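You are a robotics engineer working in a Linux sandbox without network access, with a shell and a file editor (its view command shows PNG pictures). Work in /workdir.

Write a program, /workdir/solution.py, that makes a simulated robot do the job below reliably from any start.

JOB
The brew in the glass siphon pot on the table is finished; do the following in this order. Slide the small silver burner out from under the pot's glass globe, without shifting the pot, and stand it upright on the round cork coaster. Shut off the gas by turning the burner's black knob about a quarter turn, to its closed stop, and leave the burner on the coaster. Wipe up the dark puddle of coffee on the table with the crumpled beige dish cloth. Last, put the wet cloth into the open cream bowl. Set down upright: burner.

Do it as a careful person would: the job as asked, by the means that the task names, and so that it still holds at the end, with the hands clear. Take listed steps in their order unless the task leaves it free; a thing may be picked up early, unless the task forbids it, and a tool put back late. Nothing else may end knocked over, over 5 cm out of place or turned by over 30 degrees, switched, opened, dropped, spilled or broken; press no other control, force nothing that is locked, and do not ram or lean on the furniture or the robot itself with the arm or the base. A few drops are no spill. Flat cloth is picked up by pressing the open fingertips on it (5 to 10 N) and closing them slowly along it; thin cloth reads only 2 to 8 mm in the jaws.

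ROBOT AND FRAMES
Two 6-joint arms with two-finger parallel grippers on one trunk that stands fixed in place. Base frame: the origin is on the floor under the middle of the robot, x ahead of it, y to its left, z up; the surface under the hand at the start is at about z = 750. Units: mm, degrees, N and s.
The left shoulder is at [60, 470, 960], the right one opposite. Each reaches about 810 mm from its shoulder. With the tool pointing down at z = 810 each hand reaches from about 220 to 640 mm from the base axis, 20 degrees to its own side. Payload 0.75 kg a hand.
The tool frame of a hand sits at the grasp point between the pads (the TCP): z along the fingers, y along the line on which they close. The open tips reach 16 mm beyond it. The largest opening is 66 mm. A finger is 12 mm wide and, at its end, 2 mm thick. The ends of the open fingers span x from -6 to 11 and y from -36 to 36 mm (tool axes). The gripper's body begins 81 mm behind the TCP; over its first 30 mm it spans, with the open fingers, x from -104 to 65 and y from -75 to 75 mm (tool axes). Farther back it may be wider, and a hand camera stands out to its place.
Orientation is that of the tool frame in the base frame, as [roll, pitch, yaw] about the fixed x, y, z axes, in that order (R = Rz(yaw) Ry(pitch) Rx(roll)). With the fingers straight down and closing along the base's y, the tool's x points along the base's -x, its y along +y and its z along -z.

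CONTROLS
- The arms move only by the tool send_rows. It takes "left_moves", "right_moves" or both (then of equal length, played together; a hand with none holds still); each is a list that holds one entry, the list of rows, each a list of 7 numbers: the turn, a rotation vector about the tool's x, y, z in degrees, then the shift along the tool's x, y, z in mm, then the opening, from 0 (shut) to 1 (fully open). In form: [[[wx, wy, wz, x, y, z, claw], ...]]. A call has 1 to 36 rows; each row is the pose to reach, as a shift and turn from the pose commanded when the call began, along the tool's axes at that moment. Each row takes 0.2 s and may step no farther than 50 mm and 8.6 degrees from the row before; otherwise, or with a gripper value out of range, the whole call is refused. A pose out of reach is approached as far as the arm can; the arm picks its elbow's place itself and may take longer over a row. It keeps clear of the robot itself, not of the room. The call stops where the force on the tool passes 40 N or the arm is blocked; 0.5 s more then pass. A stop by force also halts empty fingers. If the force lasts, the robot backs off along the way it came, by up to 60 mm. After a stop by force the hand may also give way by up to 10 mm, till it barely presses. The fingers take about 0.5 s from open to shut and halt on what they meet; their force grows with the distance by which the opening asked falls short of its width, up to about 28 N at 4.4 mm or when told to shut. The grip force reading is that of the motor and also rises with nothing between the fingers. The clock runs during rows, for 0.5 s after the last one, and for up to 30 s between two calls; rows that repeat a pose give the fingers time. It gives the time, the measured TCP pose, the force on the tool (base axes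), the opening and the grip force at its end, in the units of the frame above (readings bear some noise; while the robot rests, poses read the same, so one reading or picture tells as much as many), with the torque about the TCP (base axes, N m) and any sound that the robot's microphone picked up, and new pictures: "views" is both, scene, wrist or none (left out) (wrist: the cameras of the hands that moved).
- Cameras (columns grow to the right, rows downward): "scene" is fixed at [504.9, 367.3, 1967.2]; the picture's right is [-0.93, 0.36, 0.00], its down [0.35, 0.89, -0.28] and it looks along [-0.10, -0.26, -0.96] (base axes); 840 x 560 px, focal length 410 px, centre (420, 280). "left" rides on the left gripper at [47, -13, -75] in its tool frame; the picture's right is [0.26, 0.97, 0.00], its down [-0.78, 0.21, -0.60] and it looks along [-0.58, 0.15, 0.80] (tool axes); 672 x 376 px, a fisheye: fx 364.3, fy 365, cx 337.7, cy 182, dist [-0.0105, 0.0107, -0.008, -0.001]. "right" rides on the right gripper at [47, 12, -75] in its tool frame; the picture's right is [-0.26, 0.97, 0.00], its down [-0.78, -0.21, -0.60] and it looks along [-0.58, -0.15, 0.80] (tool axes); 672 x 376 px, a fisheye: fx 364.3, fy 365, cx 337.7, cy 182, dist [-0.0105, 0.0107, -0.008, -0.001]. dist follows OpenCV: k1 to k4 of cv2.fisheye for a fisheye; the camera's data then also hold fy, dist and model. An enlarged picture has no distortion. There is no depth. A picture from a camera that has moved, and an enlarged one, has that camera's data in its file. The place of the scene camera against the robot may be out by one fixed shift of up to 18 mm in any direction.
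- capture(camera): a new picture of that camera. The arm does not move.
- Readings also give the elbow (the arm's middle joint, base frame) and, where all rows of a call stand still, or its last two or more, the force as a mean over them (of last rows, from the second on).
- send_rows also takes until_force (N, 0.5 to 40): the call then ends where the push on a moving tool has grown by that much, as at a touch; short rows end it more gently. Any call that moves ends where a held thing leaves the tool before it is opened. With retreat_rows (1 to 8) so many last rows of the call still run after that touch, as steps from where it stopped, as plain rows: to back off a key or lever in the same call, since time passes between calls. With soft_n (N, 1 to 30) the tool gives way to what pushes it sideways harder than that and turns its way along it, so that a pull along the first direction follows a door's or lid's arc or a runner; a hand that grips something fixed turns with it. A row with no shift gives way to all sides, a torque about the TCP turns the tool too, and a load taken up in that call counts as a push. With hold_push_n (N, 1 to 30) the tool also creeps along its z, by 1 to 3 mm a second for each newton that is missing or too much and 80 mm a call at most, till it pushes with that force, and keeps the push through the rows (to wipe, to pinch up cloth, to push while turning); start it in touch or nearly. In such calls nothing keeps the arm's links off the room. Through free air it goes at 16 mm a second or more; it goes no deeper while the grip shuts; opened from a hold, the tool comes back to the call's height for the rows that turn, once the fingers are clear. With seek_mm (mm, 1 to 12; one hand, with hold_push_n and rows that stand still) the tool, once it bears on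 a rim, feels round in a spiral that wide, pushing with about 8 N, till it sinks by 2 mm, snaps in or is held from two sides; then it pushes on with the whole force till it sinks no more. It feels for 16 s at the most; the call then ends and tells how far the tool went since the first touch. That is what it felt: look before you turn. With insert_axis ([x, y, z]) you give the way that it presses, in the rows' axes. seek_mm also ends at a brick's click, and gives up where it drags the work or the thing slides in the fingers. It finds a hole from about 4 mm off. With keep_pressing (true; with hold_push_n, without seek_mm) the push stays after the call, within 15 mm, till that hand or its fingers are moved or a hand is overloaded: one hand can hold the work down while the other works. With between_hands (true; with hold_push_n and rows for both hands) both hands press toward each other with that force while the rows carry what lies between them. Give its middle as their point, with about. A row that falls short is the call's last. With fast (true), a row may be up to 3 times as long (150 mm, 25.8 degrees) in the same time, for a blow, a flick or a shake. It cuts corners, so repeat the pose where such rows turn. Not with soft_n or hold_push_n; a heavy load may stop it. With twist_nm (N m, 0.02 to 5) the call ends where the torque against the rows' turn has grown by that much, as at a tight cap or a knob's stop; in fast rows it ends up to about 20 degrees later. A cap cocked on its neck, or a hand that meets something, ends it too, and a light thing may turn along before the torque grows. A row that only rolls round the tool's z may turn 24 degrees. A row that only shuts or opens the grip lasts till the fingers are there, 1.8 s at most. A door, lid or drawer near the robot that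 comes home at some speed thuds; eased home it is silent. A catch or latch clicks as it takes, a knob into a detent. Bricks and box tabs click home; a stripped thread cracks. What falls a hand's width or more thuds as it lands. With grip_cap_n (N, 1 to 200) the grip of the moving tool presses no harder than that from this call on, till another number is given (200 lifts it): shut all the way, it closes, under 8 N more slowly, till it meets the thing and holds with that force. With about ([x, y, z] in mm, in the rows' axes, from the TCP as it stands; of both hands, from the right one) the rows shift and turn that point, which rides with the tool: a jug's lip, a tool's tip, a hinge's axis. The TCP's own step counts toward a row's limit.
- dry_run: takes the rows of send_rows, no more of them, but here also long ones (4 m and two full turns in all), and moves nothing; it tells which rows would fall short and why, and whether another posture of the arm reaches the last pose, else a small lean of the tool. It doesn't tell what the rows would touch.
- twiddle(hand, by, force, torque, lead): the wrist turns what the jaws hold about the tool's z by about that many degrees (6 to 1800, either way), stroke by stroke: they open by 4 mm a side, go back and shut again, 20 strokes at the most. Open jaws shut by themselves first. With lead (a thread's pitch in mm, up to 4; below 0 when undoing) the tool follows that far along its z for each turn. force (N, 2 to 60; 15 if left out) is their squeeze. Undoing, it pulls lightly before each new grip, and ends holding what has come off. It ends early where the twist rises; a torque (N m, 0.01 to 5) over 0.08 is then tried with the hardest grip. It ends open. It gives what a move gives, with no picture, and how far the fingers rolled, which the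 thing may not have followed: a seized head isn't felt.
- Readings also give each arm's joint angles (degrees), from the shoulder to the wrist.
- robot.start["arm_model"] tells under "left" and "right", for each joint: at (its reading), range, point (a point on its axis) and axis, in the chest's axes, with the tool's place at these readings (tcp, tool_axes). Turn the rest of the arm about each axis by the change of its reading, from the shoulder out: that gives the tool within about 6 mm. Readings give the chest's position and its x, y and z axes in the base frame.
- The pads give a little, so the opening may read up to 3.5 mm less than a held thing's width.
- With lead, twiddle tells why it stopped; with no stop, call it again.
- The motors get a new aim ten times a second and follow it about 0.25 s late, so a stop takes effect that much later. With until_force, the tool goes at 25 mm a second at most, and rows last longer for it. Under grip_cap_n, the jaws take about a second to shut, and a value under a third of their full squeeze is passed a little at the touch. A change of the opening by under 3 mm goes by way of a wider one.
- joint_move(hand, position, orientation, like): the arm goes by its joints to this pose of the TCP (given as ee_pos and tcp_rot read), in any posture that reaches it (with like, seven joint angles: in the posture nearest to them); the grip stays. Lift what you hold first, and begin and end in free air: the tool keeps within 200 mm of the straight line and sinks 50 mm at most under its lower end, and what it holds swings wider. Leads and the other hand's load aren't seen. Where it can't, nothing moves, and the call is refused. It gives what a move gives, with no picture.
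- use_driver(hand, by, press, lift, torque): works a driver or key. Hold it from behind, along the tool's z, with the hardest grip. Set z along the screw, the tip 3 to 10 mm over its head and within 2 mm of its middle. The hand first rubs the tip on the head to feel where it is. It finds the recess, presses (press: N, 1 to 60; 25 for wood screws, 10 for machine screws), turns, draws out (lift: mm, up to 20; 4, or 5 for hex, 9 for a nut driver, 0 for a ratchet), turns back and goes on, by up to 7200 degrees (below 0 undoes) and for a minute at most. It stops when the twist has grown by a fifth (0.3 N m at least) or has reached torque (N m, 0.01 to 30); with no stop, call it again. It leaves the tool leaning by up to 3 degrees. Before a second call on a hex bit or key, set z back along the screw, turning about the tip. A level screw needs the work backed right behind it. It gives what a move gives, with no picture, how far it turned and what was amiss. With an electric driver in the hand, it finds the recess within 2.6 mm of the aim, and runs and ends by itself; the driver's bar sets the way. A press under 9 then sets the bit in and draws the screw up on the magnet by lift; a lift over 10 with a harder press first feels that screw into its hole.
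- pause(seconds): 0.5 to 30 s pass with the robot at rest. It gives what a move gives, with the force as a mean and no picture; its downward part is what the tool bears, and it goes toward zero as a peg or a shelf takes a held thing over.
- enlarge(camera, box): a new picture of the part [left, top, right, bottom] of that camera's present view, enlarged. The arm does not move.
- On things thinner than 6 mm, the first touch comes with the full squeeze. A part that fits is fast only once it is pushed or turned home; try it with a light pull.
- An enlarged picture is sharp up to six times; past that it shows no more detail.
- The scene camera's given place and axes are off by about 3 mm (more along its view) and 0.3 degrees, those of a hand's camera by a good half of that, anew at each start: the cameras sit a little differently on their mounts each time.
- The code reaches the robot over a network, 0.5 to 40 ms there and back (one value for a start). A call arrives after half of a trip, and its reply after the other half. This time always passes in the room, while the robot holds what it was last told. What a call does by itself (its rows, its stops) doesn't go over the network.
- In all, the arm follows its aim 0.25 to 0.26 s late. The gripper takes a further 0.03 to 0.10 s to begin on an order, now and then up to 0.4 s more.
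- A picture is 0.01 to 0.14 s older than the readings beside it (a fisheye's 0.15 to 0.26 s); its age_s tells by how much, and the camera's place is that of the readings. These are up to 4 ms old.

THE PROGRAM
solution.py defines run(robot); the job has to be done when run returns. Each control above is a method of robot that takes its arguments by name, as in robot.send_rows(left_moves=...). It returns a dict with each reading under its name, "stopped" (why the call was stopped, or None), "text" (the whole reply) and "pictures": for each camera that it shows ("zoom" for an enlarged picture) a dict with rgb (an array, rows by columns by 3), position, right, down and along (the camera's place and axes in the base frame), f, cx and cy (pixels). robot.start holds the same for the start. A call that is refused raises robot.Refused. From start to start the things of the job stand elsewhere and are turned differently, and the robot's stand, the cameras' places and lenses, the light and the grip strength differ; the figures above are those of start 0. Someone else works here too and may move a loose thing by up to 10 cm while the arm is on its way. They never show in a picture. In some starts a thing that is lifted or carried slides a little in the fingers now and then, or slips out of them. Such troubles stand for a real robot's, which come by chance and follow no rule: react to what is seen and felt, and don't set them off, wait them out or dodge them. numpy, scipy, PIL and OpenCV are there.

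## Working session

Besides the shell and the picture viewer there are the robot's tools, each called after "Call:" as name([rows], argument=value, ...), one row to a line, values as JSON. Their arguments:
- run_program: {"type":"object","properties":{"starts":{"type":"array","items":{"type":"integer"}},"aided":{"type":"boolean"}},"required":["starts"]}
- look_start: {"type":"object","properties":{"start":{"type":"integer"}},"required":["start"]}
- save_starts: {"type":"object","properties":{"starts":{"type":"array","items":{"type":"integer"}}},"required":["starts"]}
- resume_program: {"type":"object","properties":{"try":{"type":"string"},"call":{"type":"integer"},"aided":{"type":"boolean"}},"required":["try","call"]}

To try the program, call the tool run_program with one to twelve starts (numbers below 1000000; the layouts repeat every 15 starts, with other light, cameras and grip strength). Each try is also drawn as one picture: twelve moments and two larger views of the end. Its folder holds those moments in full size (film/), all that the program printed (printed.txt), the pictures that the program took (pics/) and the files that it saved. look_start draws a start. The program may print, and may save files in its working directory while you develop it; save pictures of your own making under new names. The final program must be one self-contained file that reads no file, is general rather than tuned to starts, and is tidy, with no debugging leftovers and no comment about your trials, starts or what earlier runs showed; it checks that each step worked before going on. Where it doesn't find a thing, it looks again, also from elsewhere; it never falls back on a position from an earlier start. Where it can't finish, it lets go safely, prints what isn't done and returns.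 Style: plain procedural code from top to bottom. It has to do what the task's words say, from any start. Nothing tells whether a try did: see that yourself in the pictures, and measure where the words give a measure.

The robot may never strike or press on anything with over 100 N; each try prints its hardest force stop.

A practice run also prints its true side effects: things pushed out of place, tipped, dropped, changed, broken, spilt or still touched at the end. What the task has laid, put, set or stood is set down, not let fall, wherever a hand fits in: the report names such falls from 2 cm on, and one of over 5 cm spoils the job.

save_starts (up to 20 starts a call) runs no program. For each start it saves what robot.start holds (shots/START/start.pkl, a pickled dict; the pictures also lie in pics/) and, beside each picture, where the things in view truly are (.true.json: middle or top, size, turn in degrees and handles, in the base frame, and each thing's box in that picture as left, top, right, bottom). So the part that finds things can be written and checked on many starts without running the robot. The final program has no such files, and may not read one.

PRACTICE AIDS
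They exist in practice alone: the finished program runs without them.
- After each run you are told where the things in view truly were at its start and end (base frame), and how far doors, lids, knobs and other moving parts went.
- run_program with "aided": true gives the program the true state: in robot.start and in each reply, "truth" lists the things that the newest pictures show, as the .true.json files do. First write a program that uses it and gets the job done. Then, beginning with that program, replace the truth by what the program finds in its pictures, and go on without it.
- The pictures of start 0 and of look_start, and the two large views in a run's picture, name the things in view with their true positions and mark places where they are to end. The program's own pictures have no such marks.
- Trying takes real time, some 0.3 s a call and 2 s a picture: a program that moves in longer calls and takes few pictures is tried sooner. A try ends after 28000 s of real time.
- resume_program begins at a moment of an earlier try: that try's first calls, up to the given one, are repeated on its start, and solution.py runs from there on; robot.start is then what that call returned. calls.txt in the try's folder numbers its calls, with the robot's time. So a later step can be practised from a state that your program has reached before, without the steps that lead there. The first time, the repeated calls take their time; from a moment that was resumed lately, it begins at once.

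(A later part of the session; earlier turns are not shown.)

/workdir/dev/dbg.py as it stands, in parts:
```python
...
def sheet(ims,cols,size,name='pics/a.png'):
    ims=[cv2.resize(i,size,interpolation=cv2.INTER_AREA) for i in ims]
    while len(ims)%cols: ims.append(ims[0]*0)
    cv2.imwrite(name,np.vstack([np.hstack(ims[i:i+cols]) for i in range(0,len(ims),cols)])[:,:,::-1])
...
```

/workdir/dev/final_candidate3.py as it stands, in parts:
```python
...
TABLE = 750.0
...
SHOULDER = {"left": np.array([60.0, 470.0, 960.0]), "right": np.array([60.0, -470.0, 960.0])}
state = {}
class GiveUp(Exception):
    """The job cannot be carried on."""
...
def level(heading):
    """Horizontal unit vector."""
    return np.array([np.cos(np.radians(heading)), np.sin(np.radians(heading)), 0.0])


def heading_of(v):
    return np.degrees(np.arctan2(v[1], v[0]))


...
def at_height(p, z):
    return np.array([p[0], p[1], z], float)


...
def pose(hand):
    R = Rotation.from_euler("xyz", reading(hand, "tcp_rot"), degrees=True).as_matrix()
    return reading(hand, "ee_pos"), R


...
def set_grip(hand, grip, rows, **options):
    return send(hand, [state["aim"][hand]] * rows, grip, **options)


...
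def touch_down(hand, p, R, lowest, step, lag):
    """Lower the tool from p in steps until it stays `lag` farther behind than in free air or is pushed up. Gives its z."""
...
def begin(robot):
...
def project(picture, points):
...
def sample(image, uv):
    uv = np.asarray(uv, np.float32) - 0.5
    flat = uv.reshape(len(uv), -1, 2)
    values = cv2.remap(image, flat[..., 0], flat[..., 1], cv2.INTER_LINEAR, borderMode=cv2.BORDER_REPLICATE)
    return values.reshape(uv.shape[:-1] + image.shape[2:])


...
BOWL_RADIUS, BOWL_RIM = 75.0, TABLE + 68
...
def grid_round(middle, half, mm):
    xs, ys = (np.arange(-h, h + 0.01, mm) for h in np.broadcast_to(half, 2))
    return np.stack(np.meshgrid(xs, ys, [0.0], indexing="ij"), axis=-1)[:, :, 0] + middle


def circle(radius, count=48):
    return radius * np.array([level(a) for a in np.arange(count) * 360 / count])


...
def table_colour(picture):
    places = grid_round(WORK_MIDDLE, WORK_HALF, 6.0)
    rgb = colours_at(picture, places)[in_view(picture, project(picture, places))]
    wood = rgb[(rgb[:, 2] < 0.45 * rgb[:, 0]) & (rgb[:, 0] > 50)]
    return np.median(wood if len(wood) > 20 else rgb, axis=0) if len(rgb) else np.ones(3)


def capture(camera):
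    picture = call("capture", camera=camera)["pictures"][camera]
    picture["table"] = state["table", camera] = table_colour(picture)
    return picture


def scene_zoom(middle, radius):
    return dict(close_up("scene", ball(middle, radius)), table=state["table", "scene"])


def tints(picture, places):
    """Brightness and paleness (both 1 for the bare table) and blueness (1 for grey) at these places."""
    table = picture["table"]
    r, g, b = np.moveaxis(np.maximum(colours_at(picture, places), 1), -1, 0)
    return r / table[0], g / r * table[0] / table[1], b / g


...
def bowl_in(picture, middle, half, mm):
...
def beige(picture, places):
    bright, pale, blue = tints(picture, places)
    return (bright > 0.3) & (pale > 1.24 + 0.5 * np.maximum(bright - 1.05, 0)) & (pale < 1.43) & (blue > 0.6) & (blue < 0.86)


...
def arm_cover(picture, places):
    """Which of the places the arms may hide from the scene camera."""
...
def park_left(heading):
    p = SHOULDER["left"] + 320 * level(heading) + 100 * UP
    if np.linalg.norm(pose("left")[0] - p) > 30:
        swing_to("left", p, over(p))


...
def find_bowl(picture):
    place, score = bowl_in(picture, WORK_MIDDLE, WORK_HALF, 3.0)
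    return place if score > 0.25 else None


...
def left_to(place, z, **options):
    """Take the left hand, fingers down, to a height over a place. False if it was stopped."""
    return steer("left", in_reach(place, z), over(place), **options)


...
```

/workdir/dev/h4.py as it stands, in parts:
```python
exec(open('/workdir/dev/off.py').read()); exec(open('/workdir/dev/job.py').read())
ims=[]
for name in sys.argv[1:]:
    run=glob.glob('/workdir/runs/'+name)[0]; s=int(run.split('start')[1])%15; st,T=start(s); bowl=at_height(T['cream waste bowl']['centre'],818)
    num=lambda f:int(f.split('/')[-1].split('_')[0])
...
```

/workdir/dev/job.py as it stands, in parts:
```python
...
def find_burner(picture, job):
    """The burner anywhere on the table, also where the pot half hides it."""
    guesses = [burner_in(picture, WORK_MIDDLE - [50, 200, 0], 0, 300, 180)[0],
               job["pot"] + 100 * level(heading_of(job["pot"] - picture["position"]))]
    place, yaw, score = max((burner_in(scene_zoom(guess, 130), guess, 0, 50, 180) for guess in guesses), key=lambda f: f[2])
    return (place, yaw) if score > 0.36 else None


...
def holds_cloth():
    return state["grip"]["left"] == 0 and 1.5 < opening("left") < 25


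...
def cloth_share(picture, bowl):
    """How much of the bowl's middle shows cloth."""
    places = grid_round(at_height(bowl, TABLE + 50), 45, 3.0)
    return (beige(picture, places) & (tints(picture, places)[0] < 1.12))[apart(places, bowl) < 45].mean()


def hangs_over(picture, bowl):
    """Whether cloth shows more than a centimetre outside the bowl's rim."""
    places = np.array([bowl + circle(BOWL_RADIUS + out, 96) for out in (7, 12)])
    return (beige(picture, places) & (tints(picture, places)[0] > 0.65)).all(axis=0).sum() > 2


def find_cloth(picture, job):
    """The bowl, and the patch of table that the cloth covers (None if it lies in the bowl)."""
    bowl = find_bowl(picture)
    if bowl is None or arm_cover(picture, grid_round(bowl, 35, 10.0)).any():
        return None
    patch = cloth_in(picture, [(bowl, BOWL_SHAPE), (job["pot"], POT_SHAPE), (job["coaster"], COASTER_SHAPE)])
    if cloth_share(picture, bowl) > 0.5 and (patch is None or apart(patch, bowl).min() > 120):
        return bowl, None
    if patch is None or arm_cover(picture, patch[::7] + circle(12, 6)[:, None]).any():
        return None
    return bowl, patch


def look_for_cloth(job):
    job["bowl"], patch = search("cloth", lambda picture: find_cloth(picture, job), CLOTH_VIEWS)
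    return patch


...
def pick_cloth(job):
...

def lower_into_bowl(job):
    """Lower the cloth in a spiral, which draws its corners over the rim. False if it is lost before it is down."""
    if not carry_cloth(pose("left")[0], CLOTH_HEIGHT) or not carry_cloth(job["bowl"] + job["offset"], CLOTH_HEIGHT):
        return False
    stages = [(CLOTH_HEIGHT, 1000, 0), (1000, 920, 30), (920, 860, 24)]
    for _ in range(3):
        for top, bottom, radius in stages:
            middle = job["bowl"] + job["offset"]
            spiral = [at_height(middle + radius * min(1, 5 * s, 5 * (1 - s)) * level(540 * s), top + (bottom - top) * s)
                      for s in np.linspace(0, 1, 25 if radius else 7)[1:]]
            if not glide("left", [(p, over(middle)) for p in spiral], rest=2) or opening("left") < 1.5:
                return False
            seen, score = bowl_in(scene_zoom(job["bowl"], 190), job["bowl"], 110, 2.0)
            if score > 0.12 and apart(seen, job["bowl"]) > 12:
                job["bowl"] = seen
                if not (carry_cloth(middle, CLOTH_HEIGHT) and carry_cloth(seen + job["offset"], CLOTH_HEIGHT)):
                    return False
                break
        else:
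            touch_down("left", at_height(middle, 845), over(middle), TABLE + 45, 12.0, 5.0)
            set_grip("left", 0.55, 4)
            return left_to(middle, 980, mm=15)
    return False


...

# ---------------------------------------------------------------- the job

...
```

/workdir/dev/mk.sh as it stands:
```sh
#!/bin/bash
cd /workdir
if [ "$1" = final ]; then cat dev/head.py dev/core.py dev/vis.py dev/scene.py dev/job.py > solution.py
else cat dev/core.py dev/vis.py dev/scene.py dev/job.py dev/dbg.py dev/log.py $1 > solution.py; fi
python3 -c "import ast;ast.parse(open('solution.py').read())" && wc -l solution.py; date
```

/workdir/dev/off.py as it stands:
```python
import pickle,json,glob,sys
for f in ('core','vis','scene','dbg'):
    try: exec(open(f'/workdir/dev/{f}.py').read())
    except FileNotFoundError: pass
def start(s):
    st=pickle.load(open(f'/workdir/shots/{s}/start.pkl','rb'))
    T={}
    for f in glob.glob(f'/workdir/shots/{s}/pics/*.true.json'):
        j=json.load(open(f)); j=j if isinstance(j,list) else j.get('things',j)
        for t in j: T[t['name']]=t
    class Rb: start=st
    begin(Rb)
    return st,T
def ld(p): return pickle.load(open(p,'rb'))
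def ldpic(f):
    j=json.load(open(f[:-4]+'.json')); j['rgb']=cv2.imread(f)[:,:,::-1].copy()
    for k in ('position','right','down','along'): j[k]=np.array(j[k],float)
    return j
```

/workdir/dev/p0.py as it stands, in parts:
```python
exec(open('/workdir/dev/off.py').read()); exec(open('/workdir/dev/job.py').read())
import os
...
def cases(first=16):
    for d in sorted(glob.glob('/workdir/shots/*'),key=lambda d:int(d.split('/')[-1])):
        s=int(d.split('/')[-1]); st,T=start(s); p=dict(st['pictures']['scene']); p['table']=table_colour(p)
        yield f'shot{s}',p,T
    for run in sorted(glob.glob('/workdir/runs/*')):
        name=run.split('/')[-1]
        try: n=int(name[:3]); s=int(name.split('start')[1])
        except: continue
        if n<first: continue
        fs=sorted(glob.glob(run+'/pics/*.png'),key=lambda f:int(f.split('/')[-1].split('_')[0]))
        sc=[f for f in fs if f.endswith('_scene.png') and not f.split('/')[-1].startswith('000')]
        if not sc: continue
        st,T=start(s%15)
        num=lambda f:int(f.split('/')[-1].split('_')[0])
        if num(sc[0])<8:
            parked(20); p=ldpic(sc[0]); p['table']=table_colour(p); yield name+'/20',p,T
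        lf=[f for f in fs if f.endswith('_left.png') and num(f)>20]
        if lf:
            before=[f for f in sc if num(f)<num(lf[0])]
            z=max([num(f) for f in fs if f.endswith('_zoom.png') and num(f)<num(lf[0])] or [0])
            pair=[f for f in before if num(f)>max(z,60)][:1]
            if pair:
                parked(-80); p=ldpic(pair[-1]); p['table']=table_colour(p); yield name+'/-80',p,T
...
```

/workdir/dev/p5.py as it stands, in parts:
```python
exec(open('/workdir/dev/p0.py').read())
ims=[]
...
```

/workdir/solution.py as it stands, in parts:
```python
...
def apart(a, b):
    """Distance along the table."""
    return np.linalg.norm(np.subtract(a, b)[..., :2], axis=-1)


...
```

View /workdir/pics/a.png

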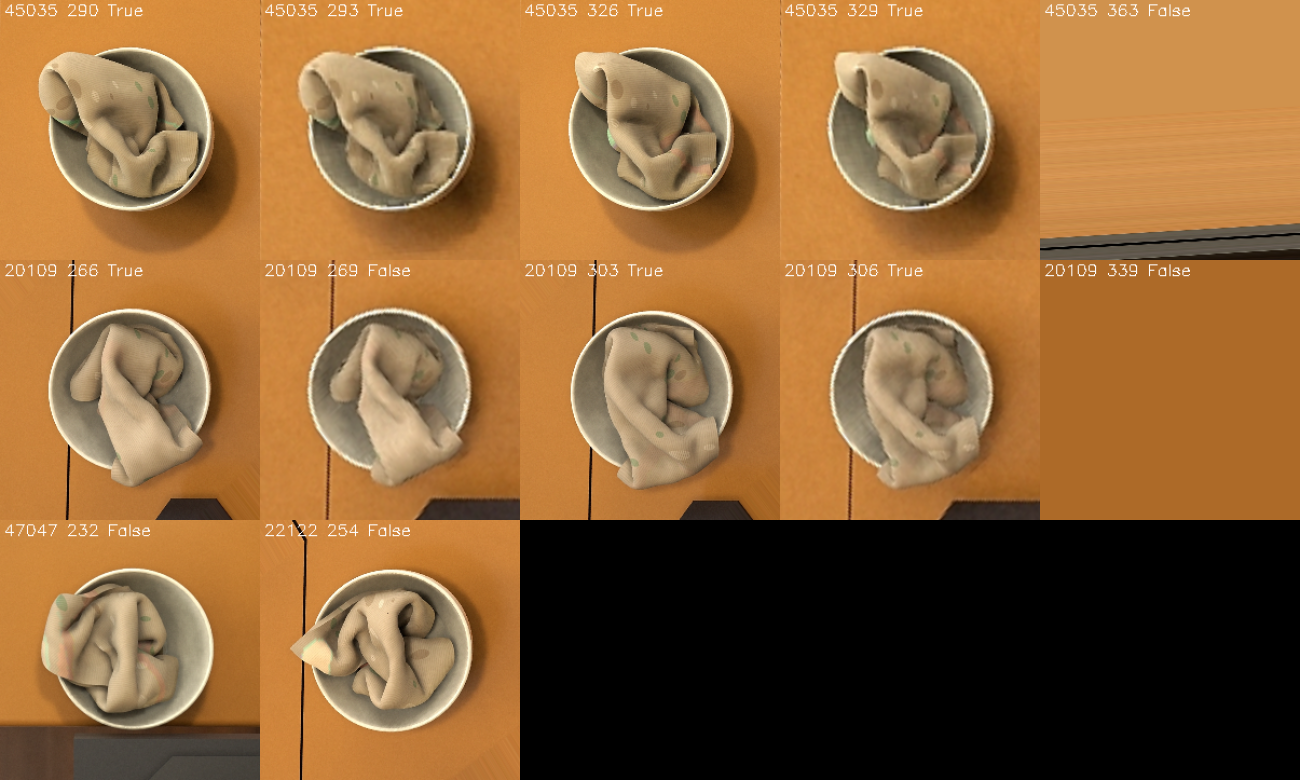

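```bash
cd /workdir; cat dev/x1.py dev/x2.py | head -70; for r in 037_start45035 030_start20109 037_start47047 030_start22122; do echo $r; tail -n 75 runs/$r/calls.txt | grep -n -B2 capture | tr '\n' ';'; echo; done; grep -n -B2 capture runs/037_start45035/calls.txt | tail -32 | cut -d' ' -f1,2,4 | tr '\n' ';'
```

```text
def run(robot):
    st=robot.start
    old=pickle.load(open('/workdir/shots/3/start.pkl','rb'))
    class Rb: start=old
    begin(Rb); state.update(robot=robot,reading=st); state['aim']={h:pose(h) for h in SHOULDER}
    swing_to('left',*pose('left'),reading('left','joint angles'))
    p,R=pose('left')
    r=send('left',line((p,R),(p-[0,0,60],R)))
    print(r['text'][:300],list(r.keys()),r['stopped']); show('left')
    r=send('left',line(state['aim']['left'],(p-[0,0,100],R)))
    print(r['text'][:600],list(r.keys()),r['stopped']); show('left')
    r=send('left',line(state['aim']['left'],(p,R)))
    print(r['text'][:300]); show('left')
    swing_to('left',*pose('left'),reading('left','joint angles')); show('left')
    steer('left',p,R); show('left')
_cb=carry_burner; _K=[0]
def carry_burner(load,foot,yaw,**o):
    r=_cb(load,foot,yaw,**o); _K[0]+=1
    p,R=pose('right'); z=close_up('right',ball(p+R@[15,0,10],38)); cv2.imwrite('h%02d.png'%_K[0],z['rgb'][::-1,::-1,::-1]); return r
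def run(robot):
    begin(robot); job=survey(); move_burner(job)
037_start45035
3-251 398.2 s send_rows;4-252 401.0 s joint_move;5:253 401.0 s capture;6-254 401.4 s enlarge;7-255 402.5 s send_rows;8:256 402.5 s capture;--;37-285 463.0 s send_rows;38-286 465.8 s joint_move;39:287 465.8 s capture;40-288 466.2 s enlarge;41-289 467.3 s send_rows;42:290 467.3 s capture;--;72-320 524.8 s send_rows;73-321 527.6 s joint_move;74:322 527.6 s capture;
030_start20109
3-228 369.4 s send_rows;4-229 372.4 s joint_move;5:230 372.4 s capture;6-231 372.7 s enlarge;7-232 373.9 s send_rows;8:233 373.9 s capture;--;38-263 435.3 s send_rows;39-264 438.3 s joint_move;40:265 438.3 s capture;41-266 438.6 s enlarge;42-267 439.7 s send_rows;43:268 439.7 s capture;--;72-297 506.4 s send_rows;73-298 509.4 s joint_move;74:299 509.4 s capture;
037_start47047
1:126 169.4 s capture;2-127 170.6 s send_rows;3:128 170.6 s capture;4-129 174.3 s send_rows;5:130 174.3 s capture;6-131 177.1 s send_rows;7-132 178.8 s send_rows;8:133 178.8 s capture;--;71-196 329.9 s send_rows;72-197 332.6 s joint_move;73:198 332.6 s capture;
030_start22122
1:146 203.2 s capture;2-147 204.4 s send_rows;3:148 204.5 s capture;4-149 208.1 s send_rows;5:150 208.2 s capture;6-151 210.9 s send_rows;7-152 212.7 s send_rows;8:153 212.7 s capture;--;71-216 362.5 s send_rows;72-217 365.2 s joint_move;73:218 365.3 s capture;
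103-103 154.7 send_rows;104-104 156.2 send_rows;105:105 156.3 capture;--;179-179 244.5 joint_move;180-180 244.5 enlarge;181:181 245.7 capture;182-182 246.9 send_rows;183:183 246.9 capture;184-184 250.7 send_rows;185:185 250.7 capture;186-186 253.5 send_rows;187-187 255.4 send_rows;188:188 255.4 capture;--;251-251 398.2 send_rows;252-252 401.0 joint_move;253:253 401.0 capture;254-254 401.4 enlarge;255-255 402.5 send_rows;256:256 402.5 capture;--;285-285 463.0 send_rows;286-286 465.8 joint_move;287:287 465.8 capture;288-288 466.2 enlarge;289-289 467.3 send_rows;290:290 467.3 capture;--;320-320 524.8 send_rows;321-321 527.6 joint_move;322:322 527.6 capture;
```

```bash
cd /workdir; cat > dev/x5.py <<'EOF'

def overhang_in(picture, bowl):
    ring = circle(BOWL_RADIUS + 6, 96)
    over = beige(picture, bowl + ring) & (tints(picture, bowl + ring)[0] > 0.65)
    return heading_of(ring[over].mean(axis=0)) if over.sum() > 2 else None

def poke(job, heading):
    place = job["bowl"] + job["offset"] + 36 * level(heading)
    left_to(place, 930, grip=0.0)
    touch_down("left", at_height(place, 850), over(place), TABLE + 28, 8.0, 5.0)
    left_to(place, 980, mm=15)

def draw_in(job, heading):
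    near, far = (job["bowl"] + job["offset"] + out * level(heading) for out in (22, -20))
    left_to(near, 930, grip=0.55)
    z=touch_down("left", at_height(near, 830), over(near), TABLE + 25, 8.0, 4.0)
    set_grip("left", 0.0, 6, grip_cap_n=200)
    left_to(near, 835, mm=12)
    left_to(far, 825, mm=12)
    touch_down("left", at_height(far, 815), over(far), TABLE + 38, 8.0, 5.0)
    set_grip("left", 0.55, 4)
    left_to(far, 980, mm=15)

def run(robot):
    st=robot.start
    old=pickle.load(open('/workdir/shots/3/start.pkl','rb'))
    class Rb: start=old
    begin(Rb); state.update(robot=robot,reading=st); state['aim']={h:pose(h) for h in SHOULDER}; state['grip']['left']=0.55
    middle=pose('left')[0]
    park_left(-80)
    p=capture('scene'); state['lens']['scene']=p; bowl=find_bowl(p)
    job={'bowl':bowl,'offset':at_height(middle-bowl,0)}; print(job)
    for k in range(3):
        z=scene_zoom(job['bowl'],130); b,_=bowl_in(z,job['bowl'],20,1.0); h=overhang_in(z,b)
        im=np.ascontiguousarray(np.clip(sample(z['rgb'],project(z,grid_round(bowl,120,1.0))),0,255).astype(np.uint8)[::-1,::-1]); cv2.imwrite(f'k{k}.png',im[:,:,::-1])
        print(k,b,h,state['reading']['t'])
        if h is None or k==2: break
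        TUCK(job,h); park_left(-80)
EOF
(cat dev/x5.py; echo 'TUCK=poke') > dev/x6.py; dev/mk.sh dev/x6.py
```

```text
1667 solution.py
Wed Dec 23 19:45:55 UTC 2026
```

Call:
resume_program(try="037_start45035", call=251)

```text
start 45035: the program ran to its end; ended at 449 s after 29 calls; force stops 0; side effects: none; picture: runs/038_start45035/film.png
truly, at the start (base frame, mm): butane burner middle [580.0, 80.0, 792.0], turned 180.0 degrees; coaster middle [289.0, 31.0, 753.0], turned 161.0 degrees; gas knob middle [580.0, 117.0, 789.0], turned to 90.0 degrees (shut 0.0, open 120.0); beige dish cloth middle [546.0, 438.0, 761.0], its own corners [[572.0, 416.0, 753.0], [510.0, 305.0, 754.0], [419.0, 523.0, 754.0], [655.0, 537.0, 755.0]], 68% lying open; cream waste bowl middle [340.0, 602.0, 784.0], turned 67.0 degrees; glass brewing chamber middle [580.0, 80.0, 979.0], turned 180.0 degrees; igniter button middle [580.0, 47.0, 795.0], slid to -0.0 (shut 0.0, open 4.0); paper towel middle [471.0, -184.0, 753.0], its own corners [[588.0, -154.0, 752.0], [392.0, -105.0, 760.0], [361.0, -215.0, 751.0], [564.0, -265.0, 751.0]], 93% lying open; glass siphon pot middle [604.0, 80.0, 850.0], turned 180.0 degrees; bamboo stirring paddle middle [527.0, -196.0, 772.0], turned 142.0 degrees; black chamber stand middle [488.0, -214.0, 786.0], turned 180.0 degrees; smoked plastic grounds cup middle [309.0, -271.0, 778.0], turned 172.0 degrees; black coffee scoop middle [420.0, -280.0, 756.0], turned 142.0 degrees
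truly, at the end (base frame, mm): butane burner middle [294.0, 36.0, 798.0], turned 176.0 degrees; coaster middle [294.0, 34.0, 753.0], turned 160.0 degrees; gas knob middle [297.0, 73.0, 795.0], turned to 0.0 degrees (shut 0.0, open 120.0); beige dish cloth middle [346.0, 607.0, 789.0], its own corners [[327.0, 613.0, 760.0], [311.0, 610.0, 760.0], [301.0, 581.0, 775.0], [340.0, 632.0, 762.0]], 19% lying open; cream waste bowl middle [341.0, 603.0, 784.0], turned 68.0 degrees; black coffee scoop middle [420.0, -280.0, 756.0], turned 142.0 degrees; black chamber stand middle [488.0, -214.0, 786.0], turned 180.0 degrees; smoked plastic grounds cup middle [309.0, -271.0, 778.0], turned 172.0 degrees; bamboo stirring paddle middle [527.0, -196.0, 772.0], turned 142.0 degrees; igniter button middle [292.0, 3.0, 801.0], slid to -0.0 (shut 0.0, open 4.0); paper towel middle [471.0, -184.0, 753.0], its own corners [[588.0, -154.0, 752.0], [392.0, -105.0, 760.0], [361.0, -215.0, 751.0], [564.0, -265.0, 751.0]], 93% lying open
truly, parts that move: gas knob turns from 0 (shut) to 120 (open) degrees: 90 at the start, -0 to 90 on the way, 0 at the end; igniter button slides from 0 (shut) to 4 (open) mm: -0 at the start, -0 to -0 on the way, -0 at the end
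{'bowl': array([333., 614., 818.]), 'offset': array([ 1.9, -1. ,  0. ])}
0 [333. 614. 818.] 54.55025805012493 401.0
1 [334. 615. 818.] 56.25 424.6
2 [334. 615. 818.] 56.25 449.0
```

Call:
resume_program(try="030_start20109", call=228)

```text
start 20109: the program ran to its end; ended at 423 s after 29 calls; force stops 0; side effects: none; picture: runs/039_start20109/film.png
truly, at the start (base frame, mm): butane burner middle [530.0, 30.0, 792.0], turned -180.0 degrees; coaster middle [276.0, -69.0, 753.0], turned -69.0 degrees; gas knob middle [530.0, 67.0, 789.0], turned to 90.0 degrees (shut 0.0, open 120.0); beige dish cloth middle [496.0, 389.0, 761.0], its own corners [[521.0, 366.0, 753.0], [459.0, 255.0, 754.0], [369.0, 473.0, 754.0], [605.0, 488.0, 755.0]], 68% lying open; cream waste bowl middle [293.0, 630.0, 784.0], turned -152.0 degrees; glass brewing chamber middle [530.0, 30.0, 979.0], turned 180.0 degrees; paper towel middle [421.0, -233.0, 753.0], its own corners [[538.0, -204.0, 752.0], [342.0, -155.0, 760.0], [311.0, -265.0, 751.0], [514.0, -315.0, 751.0]], 93% lying open; bamboo stirring paddle middle [477.0, -246.0, 772.0], turned 142.0 degrees; black chamber stand middle [438.0, -264.0, 786.0], turned -180.0 degrees; glass siphon pot middle [554.0, 30.0, 850.0], turned 180.0 degrees; black coffee scoop middle [370.0, -330.0, 756.0], turned 142.0 degrees; smoked plastic grounds cup middle [259.0, -321.0, 778.0], turned 172.0 degrees
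truly, at the end (base frame, mm): butane burner middle [273.0, -79.0, 798.0], turned 164.0 degrees; coaster middle [272.0, -77.0, 753.0], turned -68.0 degrees; gas knob middle [283.0, -43.0, 795.0], turned to 0.0 degrees (shut 0.0, open 120.0); beige dish cloth middle [291.0, 632.0, 789.0], its own corners [[314.0, 655.0, 762.0], [280.0, 646.0, 760.0], [207.0, 621.0, 846.0], [303.0, 646.0, 760.0]], 18% lying open; cream waste bowl middle [292.0, 630.0, 784.0], turned -153.0 degrees; black chamber stand middle [438.0, -264.0, 786.0], turned -180.0 degrees; black coffee scoop middle [370.0, -330.0, 756.0], turned 142.0 degrees; bamboo stirring paddle middle [477.0, -246.0, 772.0], turned 142.0 degrees; paper towel middle [421.0, -233.0, 753.0], its own corners [[538.0, -204.0, 752.0], [342.0, -155.0, 760.0], [311.0, -265.0, 751.0], [514.0, -315.0, 751.0]], 93% lying open; smoked plastic grounds cup middle [259.0, -321.0, 778.0], turned 172.0 degrees; glass brewing chamber middle [530.0, 30.0, 979.0], turned 180.0 degrees
truly, parts that move: gas knob turns from 0 (shut) to 120 (open) degrees: 90 at the start, -0 to 90 on the way, 0 at the end
{'bowl': array([300., 638., 818.]), 'offset': array([-11.8,  -3.4,   0. ])}
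0 [299. 636. 818.] -170.07333412625002 372.4
1 [299. 637. 818.] -170.625 397.3
2 [298. 636. 818.] -172.5 422.7
```

```bash
cd /workdir; (cat dev/x5.py; echo 'TUCK=draw_in') > dev/x6.py; dev/mk.sh dev/x6.py; cat > dev/kk.py <<'EOF'
exec(open('/workdir/dev/off.py').read())
ims=[]
for r in sys.argv[1:]:
    run=glob.glob('/workdir/runs/'+r+'*')[0]
    row=[cv2.imread(f)[:,:,::-1].copy() for f in sorted(glob.glob(run+'/k?.png'))]
    for im in row: cv2.putText(im,r,(3,14),0,0.5,(255,255,255),1)
    ims+=row+[row[0]*0]*(3-len(row))
sheet(ims,6,(220,220),'/workdir/pics/a.png')
EOF
```

```text
1667 solution.py
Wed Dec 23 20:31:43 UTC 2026
```

Call:
resume_program(try="030_start20109", call=228)

```text
start 20109: the program ran to its end; ended at 407 s after 22 calls; force stops 0; side effects: none; picture: runs/040_start20109/film.png
truly, at the start (base frame, mm): butane burner middle [530.0, 30.0, 792.0], turned -180.0 degrees; coaster middle [276.0, -69.0, 753.0], turned -69.0 degrees; gas knob middle [530.0, 67.0, 789.0], turned to 90.0 degrees (shut 0.0, open 120.0); beige dish cloth middle [496.0, 389.0, 761.0], its own corners [[521.0, 366.0, 753.0], [459.0, 255.0, 754.0], [369.0, 473.0, 754.0], [605.0, 488.0, 755.0]], 68% lying open; cream waste bowl middle [293.0, 630.0, 784.0], turned -152.0 degrees; glass brewing chamber middle [530.0, 30.0, 979.0], turned 180.0 degrees; paper towel middle [421.0, -233.0, 753.0], its own corners [[538.0, -204.0, 752.0], [342.0, -155.0, 760.0], [311.0, -265.0, 751.0], [514.0, -315.0, 751.0]], 93% lying open; bamboo stirring paddle middle [477.0, -246.0, 772.0], turned 142.0 degrees; black chamber stand middle [438.0, -264.0, 786.0], turned -180.0 degrees; glass siphon pot middle [554.0, 30.0, 850.0], turned 180.0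 degrees; black coffee scoop middle [370.0, -330.0, 756.0], turned 142.0 degrees; smoked plastic grounds cup middle [259.0, -321.0, 778.0], turned 172.0 degrees
truly, at the end (base frame, mm): butane burner middle [273.0, -79.0, 798.0], turned 164.0 degrees; coaster middle [272.0, -77.0, 753.0], turned -68.0 degrees; gas knob middle [283.0, -43.0, 795.0], turned to 0.0 degrees (shut 0.0, open 120.0); beige dish cloth middle [309.0, 635.0, 795.0], its own corners [[310.0, 660.0, 764.0], [280.0, 674.0, 778.0], [242.0, 588.0, 817.0], [279.0, 664.0, 768.0]], 19% lying open; cream waste bowl middle [293.0, 630.0, 784.0], turned -152.0 degrees; black chamber stand middle [438.0, -264.0, 786.0], turned -180.0 degrees; black coffee scoop middle [370.0, -330.0, 756.0], turned 142.0 degrees; bamboo stirring paddle middle [477.0, -246.0, 772.0], turned 142.0 degrees; paper towel middle [421.0, -233.0, 753.0], its own corners [[538.0, -204.0, 752.0], [342.0, -155.0, 760.0], [311.0, -265.0, 751.0], [514.0, -315.0, 751.0]], 93% lying open; smoked plastic grounds cup middle [259.0, -321.0, 778.0], turned 172.0 degrees; glass brewing chamber middle [530.0, 30.0, 979.0], turned 180.0 degrees
truly, parts that move: gas knob turns from 0 (shut) to 120 (open) degrees: 90 at the start, 0 to 90 on the way, 0 at the end
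{'bowl': array([300., 638., 818.]), 'offset': array([-11.8,  -3.4,   0. ])}
0 [299. 636. 818.] 180.0 372.4
1 [300. 637. 818.] None 407.3
```

Call:
resume_program(try="037_start45035", call=251)

```text
start 45035: the program ran to its end; ended at 469 s after 41 calls; force stops 0; side effects: none; picture: runs/041_start45035/film.png
truly, at the start (base frame, mm): butane burner middle [580.0, 80.0, 792.0], turned 180.0 degrees; coaster middle [289.0, 31.0, 753.0], turned 161.0 degrees; gas knob middle [580.0, 117.0, 789.0], turned to 90.0 degrees (shut 0.0, open 120.0); beige dish cloth middle [546.0, 438.0, 761.0], its own corners [[572.0, 416.0, 753.0], [510.0, 305.0, 754.0], [419.0, 523.0, 754.0], [655.0, 537.0, 755.0]], 68% lying open; cream waste bowl middle [340.0, 602.0, 784.0], turned 67.0 degrees; glass brewing chamber middle [580.0, 80.0, 979.0], turned 180.0 degrees; igniter button middle [580.0, 47.0, 795.0], slid to -0.0 (shut 0.0, open 4.0); paper towel middle [471.0, -184.0, 753.0], its own corners [[588.0, -154.0, 752.0], [392.0, -105.0, 760.0], [361.0, -215.0, 751.0], [564.0, -265.0, 751.0]], 93% lying open; glass siphon pot middle [604.0, 80.0, 850.0], turned 180.0 degrees; bamboo stirring paddle middle [527.0, -196.0, 772.0], turned 142.0 degrees; black chamber stand middle [488.0, -214.0, 786.0], turned 180.0 degrees; smoked plastic grounds cup middle [309.0, -271.0, 778.0], turned 172.0 degrees; black coffee scoop middle [420.0, -280.0, 756.0], turned 142.0 degrees
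truly, at the end (base frame, mm): butane burner middle [294.0, 36.0, 798.0], turned 176.0 degrees; coaster middle [294.0, 34.0, 753.0], turned 160.0 degrees; gas knob middle [297.0, 73.0, 795.0], turned to 0.0 degrees (shut 0.0, open 120.0); beige dish cloth middle [335.0, 596.0, 790.0], its own corners [[332.0, 626.0, 762.0], [323.0, 615.0, 762.0], [334.0, 595.0, 760.0], [309.0, 622.0, 794.0]], 18% lying open; cream waste bowl middle [340.0, 602.0, 784.0], turned 67.0 degrees; black coffee scoop middle [420.0, -280.0, 756.0], turned 142.0 degrees; black chamber stand middle [488.0, -214.0, 786.0], turned 180.0 degrees; smoked plastic grounds cup middle [309.0, -271.0, 778.0], turned 172.0 degrees; bamboo stirring paddle middle [527.0, -196.0, 772.0], turned 142.0 degrees; paper towel middle [471.0, -184.0, 753.0], its own corners [[588.0, -154.0, 752.0], [392.0, -105.0, 760.0], [361.0, -215.0, 751.0], [564.0, -265.0, 751.0]], 93% lying open; igniter button middle [292.0, 3.0, 801.0], slid to -0.0 (shut 0.0, open 4.0)
truly, parts that move: gas knob turns from 0 (shut) to 120 (open) degrees: 90 at the start, 0 to 90 on the way, 0 at the end; igniter button slides from 0 (shut) to 4 (open) mm: -0 at the start, -0 to -0 on the way, -0 at the end
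{'bowl': array([330., 614., 818.]), 'offset': array([ 4.9, -1. ,  0. ])}
0 [334. 614. 818.] 54.375 401.0
1 [334. 614. 818.] 33.75 434.9
2 [334. 614. 818.] None 468.7
```

```bash
cd /workdir; python3 dev/kk.py 038 039 041 040; grep -h -E 'touch_down|grip' runs/03[89]*/log.txt runs/04[01]*/log.txt | cut -c1-150
```

```text
 418.2 touch_down (left [355.8 642.3 850. ] R[-46.9 173.8   0. ] 778.00) -> 786.70 
 442.6 touch_down (left [354.9 642.9 850. ] R[-47.2 173.7   0. ] 778.00) -> 788.00 
 390.7 touch_down (left [252.7 628.4 850. ] R[-60.7 169.5   0. ] 778.00) -> 788.60 
 416.1 touch_down (left [252.7 628.7 850. ] R[-60.8 169.4   0. ] 778.00) -> 789.20 
 388.3 touch_down (left [266.2 634.6 830. ] R[-59.5 169.9   0. ] 775.00) -> 786.70 
 390.6   grip l 0.00 op 13.9 31.4 [269.5 637.1 786.1]
 399.4 touch_down (left [308.2 634.6 815. ] R[-52.  172.3   0. ] 788.00) -> 795.90 
 400.9   grip l 0.55 op 35.3 0.1 [308.6 634.6 793.2]
 416.7 touch_down (left [347.7 630.9 830. ] R[-45.4 174.2   0. ] 775.00) -> 790.40 
 418.8   grip l 0.00 op 16.4 31.5 [352.4 629.1 789.3]
 427.1 touch_down (left [323.3 596.7 815. ] R[-40.  175.5   0. ] 788.00) -> 795.10 
 428.6   grip l 0.55 op 36.1 0.2 [324.8 597.6 792. ]
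 450.4 touch_down (left [353.2 625.2 830. ] R[-43.4 174.7   0. ] 775.00) -> 787.90 
 452.3   grip l 0.00 op 8.0 31.7 [355.2 622.8 787.2]
 460.9 touch_down (left [318.3 601.9 815. ] R[-42.1 175.    0. ] 788.00) -> 796.40 
 462.4   grip l 0.55 op 35.8 0.0 [321.6 603.7 794.3]
```

View /workdir/pics/a.png

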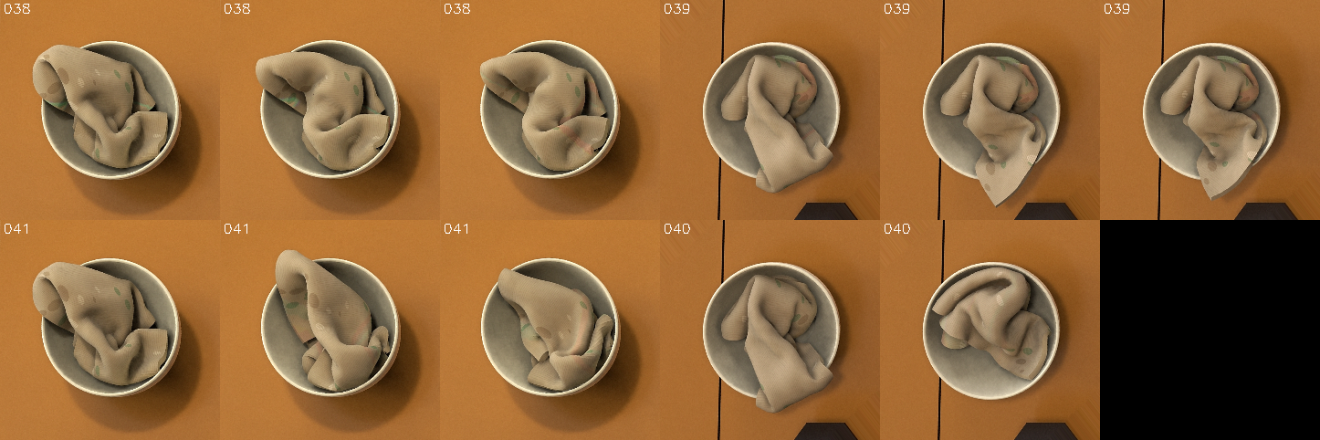

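```bash
cd /workdir; python3 - <<'EOF'
s=open('dev/job.py').read()
a=s.index('def hangs_over('); b=s.index('def find_cloth(')
s=s[:a]+'''def overhang_in(picture, bowl):
    """The heading from the bowl's middle in which cloth lies over its rim, or None."""
    ring = circle(BOWL_RADIUS + 6, 96)
    places = bowl_in(picture, bowl, 12, 1.0)[0] + ring
    outside = beige(picture, places) & (tints(picture, places)[0] > 0.65)
    return heading_of(ring[outside].mean(axis=0)) if outside.sum() > 2 else None


'''+s[b:]
s=s.replace('''def lower_into_bowl(job):
''','''def lay_down(place, start):
    """Lower the hand from that height until the cloth lies in the bowl, let go and rise."""
    touch_down("left", at_height(place, start), over(place), TABLE + 42, 10.0, 5.0)
    set_grip("left", 0.55, 4)
    return left_to(place, 980, mm=15)


def lower_into_bowl(job):
''')
old=s[s.index('            touch_down("left", at_height(middle, 845)'):s.index('# ---------------------------------------------------------------- the job')]
new='''            return lay_down(middle, 845)
    return False


def tuck_in(job):
    """Pinch the cloth where it lies over the rim and lay it across the bowl. False if it is not in the bowl at all."""
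    for _ in range(3):
        if look_for_cloth(job) is not None:
            return False
        heading = overhang_in(scene_zoom(job["bowl"], 130), job["bowl"])
        if heading is None:
            return True
        near, far = (job["bowl"] + job["offset"] + out * level(heading) for out in (22, -20))
        left_to(near, 930)
        touch_down("left", at_height(near, 830), over(near), TABLE + 25, 8.0, 4.0)
        set_grip("left", 0.0, 6)
        left_to(near, 835, mm=12)
        left_to(far, 825, mm=12)
        lay_down(far, 815)
    return look_for_cloth(job) is None


def cloth_to_bowl(job):
    """Put the cloth into the bowl, and do it over if it ends outside."""
    for _ in range(5):
        if not holds_cloth():
            pick_cloth(job)
        if lower_into_bowl(job) and tuck_in(job):
            return
    raise GiveUp("the cloth does not get into the bowl")


'''
s=s.replace(old,new); open('dev/job.py','w').write(s)
EOF
cat > dev/h5.py <<'EOF'
exec(open('/workdir/dev/p0.py').read())
num=lambda f:int(f.split('/')[-1].split('_')[0])
full=[];ims=[]
for run in sorted(glob.glob('/workdir/runs/0[234]*')):
    n=int(run.split('/')[-1][:3])
    if n<22 or 'start' not in run: continue
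    s=int(run.split('start')[1])%15; st,T=start(s); bowl=at_height(T['cream waste bowl']['centre'],818)
    fs=sorted(glob.glob(run+'/pics/*.png'),key=num); sc=[f for f in fs if f.endswith('_scene.png')]
    if not sc: continue
    p=ldpic(sc[-1]); tb=p['table']=table_colour(p); b,q=bowl_in(p,bowl,30,3.0)
    zs=[f for f in fs if f.endswith('_zoom.png') and num(f)>num(sc[-1])]
    zs=[z for z in map(ldpic,zs) if np.linalg.norm(project(z,b)-[420,280])<150 and z['position'][2]>1500]
    for z in (zs if n>=38 else zs[:1]) or [p]:
        z['table']=tb; sh=cloth_share(p if n<38 else z,b); h=overhang_in(z,b); full.append((round(sh,2),n,s))
        if h is not None:
            im=np.ascontiguousarray(np.clip(sample(z['rgb'],project(z,grid_round(b,110,1.0))),0,255).astype(np.uint8)[::-1,::-1]); cv2.putText(im,run.split('/')[-1].replace('start','')+' %.0f'%h,(3,14),0,0.5,(255,255,255),1)
            if n<38: ims.append(im)
print(len(full),[(float(a),n,s) for a,n,s in sorted(full)[:14]]); print([float(a) for a,n,s in full if n>=38])
emp=[]
for name,p,T in cases(22):
    bowl=at_height(T['cream waste bowl']['centre'],818) if 'cream waste bowl' in T else None
    if bowl is None or arm_cover(p,grid_round(bowl,35,10.0)).any(): continue
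    emp.append((round(float(cloth_share(p,bowl_in(p,bowl,30,3.0)[0])),2),name))
print(len(emp),sorted(emp)[::-1][:8])
sheet(ims,6,(200,200),'/workdir/pics/a.png')
EOF
python3 dev/h5.py
```

```text
82 [(0.0, 26, 13), (0.0, 31, 4), (0.0, 31, 8), (0.0, 36, 4), (0.17, 23, 6), (0.19, 23, 10), (0.67, 25, 2), (0.69, 27, 5), (0.75, 31, 7), (0.77, 30, 11), (0.77, 35, 4), (0.79, 29, 13), (0.79, 35, 8), (0.8, 30, 9)]
[0.91, 0.94, 0.85, 0.9, 0.91, 0.89, 0.93, 0.89, 0.92, 0.9, 0.91]
193 [(0.54, '029_start7041/20'), (0.37, '037_start45035/20'), (0.33, '029_start10059/20'), (0.33, '024_start44/20'), (0.27, '022_start26/20'), (0.25, '029_start12071/20'), (0.23, '030_start26147/20'), (0.22, '037_start46041/20')]
```

View /workdir/pics/a.png

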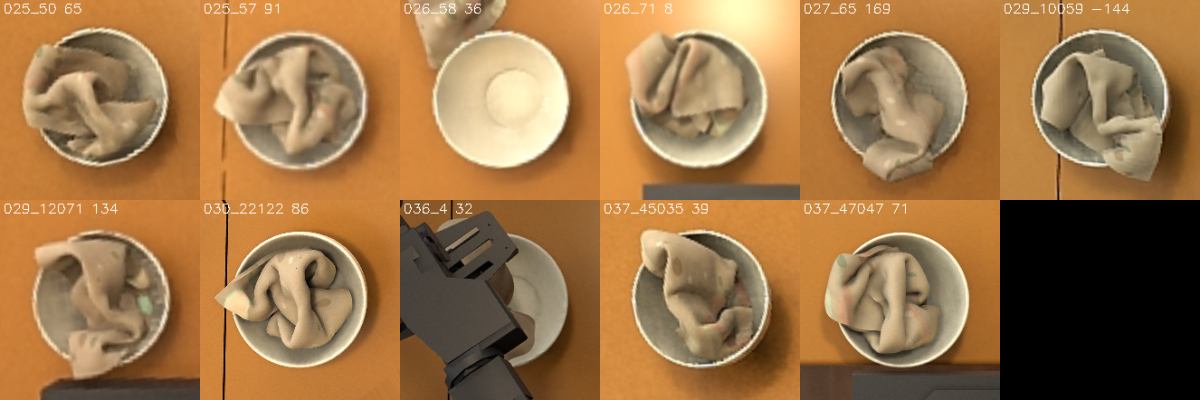

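```bash
cd /workdir; python3 - <<'EOF'
s=open('dev/job.py').read()
old=s[s.index('    outside = beige(picture, places) & (tints(picture, places)[0] > 0.65)'):s.index('def find_cloth(')]
s=s.replace(old,'''    outside = ring[beige(picture, places) & (tints(picture, places)[0] > 0.65)]
    return heading_of(outside[apart(outside[:, None], outside).sum(axis=1).argmin()]) if len(outside) > 2 else None


''')
s=s.replace('''    if cloth_share(picture, bowl) > 0.5 and (patch is None or apart(patch, bowl).min() > 120):
        return bowl, None
''','''    share = cloth_share(picture, bowl)
    if share > 0.5 and (patch is None or share > 0.63 and apart(patch, bowl).min() > 120):
        return bowl, None
''')
open('dev/job.py','w').write(s)
EOF
diff dev/job_c2.py dev/job.py | sed -n 1,140p; sed -i 's/print(len(emp),sorted(emp)\[::-1\]\[:8\])/print(len(emp),[e for e in sorted(emp)[::-1] if "\/20" not in e[1]][:5])/' dev/h5.py; python3 dev/h5.py | tail -1; dev/mk.sh final; cp solution.py dev/final_candidate4.py; awk 'length>125' solution.py | wc -l
```

```text
453a454,457
> def holds_cloth():
>     return state["grip"]["left"] == 0 and 1.5 < opening("left") < 25
> 
> 
475,478c479,484
< def hangs_over(picture, bowl):
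<     """Whether cloth shows more than a centimetre outside the bowl's rim."""
<     places = np.array([bowl + circle(BOWL_RADIUS + out, 96) for out in (7, 12)])
<     return (beige(picture, places) & (tints(picture, places)[0] > 0.65)).all(axis=0).sum() > 2
---
> def overhang_in(picture, bowl):
>     """The heading from the bowl's middle in which cloth lies over its rim, or None."""
>     ring = circle(BOWL_RADIUS + 6, 96)
>     places = bowl_in(picture, bowl, 12, 1.0)[0] + ring
>     outside = ring[beige(picture, places) & (tints(picture, places)[0] > 0.65)]
>     return heading_of(outside[apart(outside[:, None], outside).sum(axis=1).argmin()]) if len(outside) > 2 else None
487c493,494
<     if cloth_share(picture, bowl) > 0.5 and (patch is None or apart(patch, bowl).min() > 120):
---
>     share = cloth_share(picture, bowl)
>     if share > 0.5 and (patch is None or share > 0.63 and apart(patch, bowl).min() > 120):
574c581
<     places, wipes = job["puddle"], 0
---
>     places, wipes, blocked = job["puddle"], 0, 0
576c583
<         if not 1.5 < opening("left") < 25:
---
>         if not holds_cloth():
584a592,595
>         elif holds_cloth():
>             blocked += 1
>             if blocked > 1:
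>                 raise GiveUp("something is in the way of the wiping")
587a599,605
> def lay_down(place, start):
>     """Lower the hand from that height until the cloth lies in the bowl, let go and rise."""
>     touch_down("left", at_height(place, start), over(place), TABLE + 42, 10.0, 5.0)
>     set_grip("left", 0.55, 4)
>     return left_to(place, 980, mm=15)
> 
> 
607,609c625
<             touch_down("left", at_height(middle, 845), over(middle), TABLE + 45, 12.0, 5.0)
<             set_grip("left", 0.55, 4)
<             return left_to(middle, 980, mm=15)
---
>             return lay_down(middle, 845)
612a629,646
> def tuck_in(job):
>     """Pinch the cloth where it lies over the rim and lay it across the bowl. False if it is not in the bowl at all."""
>     for _ in range(3):
>         if look_for_cloth(job) is not None:
>             return False
>         heading = overhang_in(scene_zoom(job["bowl"], 130), job["bowl"])
>         if heading is None:
>             return True
>         near, far = (job["bowl"] + job["offset"] + out * level(heading) for out in (22, -20))
>         left_to(near, 930)
>         touch_down("left", at_height(near, 830), over(near), TABLE + 25, 8.0, 4.0)
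>         set_grip("left", 0.0, 6)
>         left_to(near, 835, mm=12)
>         left_to(far, 825, mm=12)
>         lay_down(far, 815)
>     return look_for_cloth(job) is None
> 
> 
614,616c648,650
<     """Put the cloth into the bowl, and do it over if it ends outside or, at first, with a corner over the rim."""
<     for attempt in range(5):
<         if not 1.5 < opening("left") < 25:
---
>     """Put the cloth into the bowl, and do it over if it ends outside."""
>     for _ in range(5):
>         if not holds_cloth():
618,620c652,653
<         if lower_into_bowl(job) and look_for_cloth(job) is None:
<             if attempt > 1 or not hangs_over(scene_zoom(job["bowl"], 130), job["bowl"]):
<                 return
---
>         if lower_into_bowl(job) and tuck_in(job):
>             return
639,640c672,675
< def let_go():
<     """Put down whatever a hand still holds, and raise both hands."""
---
> def let_go(job):
>     """Put down whatever a hand still holds, the cloth into the bowl, and raise both hands."""
>     if "bowl" in job and holds_cloth():
>         lower_into_bowl(job)
655a691
>     job = {}
673c709
<             let_go()
---
>             let_go(job)
193 [(0.16, 'shot501'), (0.1, '029_start7041/-80'), (0.07, 'shot526'), (0.06, '037_start45035/-80'), (0.04, 'shot524')]
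1593 solution.py
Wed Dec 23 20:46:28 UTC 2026
10
```

```bash
cd /workdir; awk 'length>124 {print FILENAME":"FNR": "length": "$0}' dev/{head,core,vis,scene,job}.py; python3 - <<'EOF'
import ast,re
src=open('/workdir/solution.py').read(); t=ast.parse(src)
names=[n.name for n in t.body if isinstance(n,(ast.FunctionDef,ast.ClassDef))]
for n in t.body:
    if isinstance(n,ast.Assign):
        names+=[x.id for tg in n.targets for x in ast.walk(tg) if isinstance(x,ast.Name)]
print('unused',[n for n in names if len(re.findall(r'\b'+n+r'\b',src))<2]); print('dups',[n for n in set(names) if names.count(n)>1])
print(re.findall(r'(?i).*(?:open\(|pickle|truth|trial|earlier|debug|start \d).*',src))
EOF
```

```text
dev/core.py:214: 126:         if not moved or behind[-1] > np.clip(np.median(behind[:-1] or behind), 0, 7) + lag or push[-1] > np.median(push) + 11:
dev/vis.py:222: 125:     return np.einsum("nij,nj->ni", np.array([b[2] for b in bodies])[index], points) + np.array([b[1] for b in bodies])[index]
dev/vis.py:246: 127:         picture["steel"] = np.float32((r > 22) & (r < 135) & (g > 0.64 * r) & (g < 0.98 * r) & (b > 0.36 * r) & (b < 0.88 * r))
dev/vis.py:330: 127:     return max([(b, match_quality(picture, image, sharp, b, hidden)) for b in fits], key=lambda f: f[1], default=(bodies, 0.0))
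dev/scene.py:66: 127:     return edge_score(edges_of(picture, middle, mm), project(picture, places[..., None, :] + points), along[:, ::-1] * [1, -1])
dev/scene.py:89: 128:     colour = share_within(cork, mm, inner, COASTER_RADIUS - 1) - share_within(cork, mm, COASTER_RADIUS + 4, COASTER_RADIUS + 14)
dev/scene.py:100: 127:     colour = share_within(cream, mm, BOWL_RADIUS - 7, BOWL_RADIUS) - share_within(cream, mm, BOWL_RADIUS + 3, BOWL_RADIUS + 12)
dev/scene.py:104: 127:     return best_of(places[likely], np.sqrt(colour[likely]) * ring_scores(picture, BOWL_RADIUS, places[likely], 0.5 * mm + 0.5))
dev/scene.py:141: 125:     return (bright > 0.3) & (pale > 1.24 + 0.5 * np.maximum(bright - 1.05, 0)) & (pale < 1.43) & (blue > 0.6) & (blue < 0.86)
dev/scene.py:201: 126:     coffee = seen & (wood < 0.18) & (bright < 0.62) & (blue > 1.1 * picture["table"][2] / picture["table"][1]) & (blue < 0.95)
dev/scene.py:219: 128:     share = cv2.GaussianBlur(green.astype(np.float32), (0, 0), 1.0) / cv2.morphologyEx(green, cv2.MORPH_CLOSE, disc(45)).clip(1)
dev/job.py:690: 127:     to_do = ["burner onto the coaster", "gas shut off", "puddle wiped up", "cloth into the bowl", "burner left on the coaster"]
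unused []
dups []
[]
```

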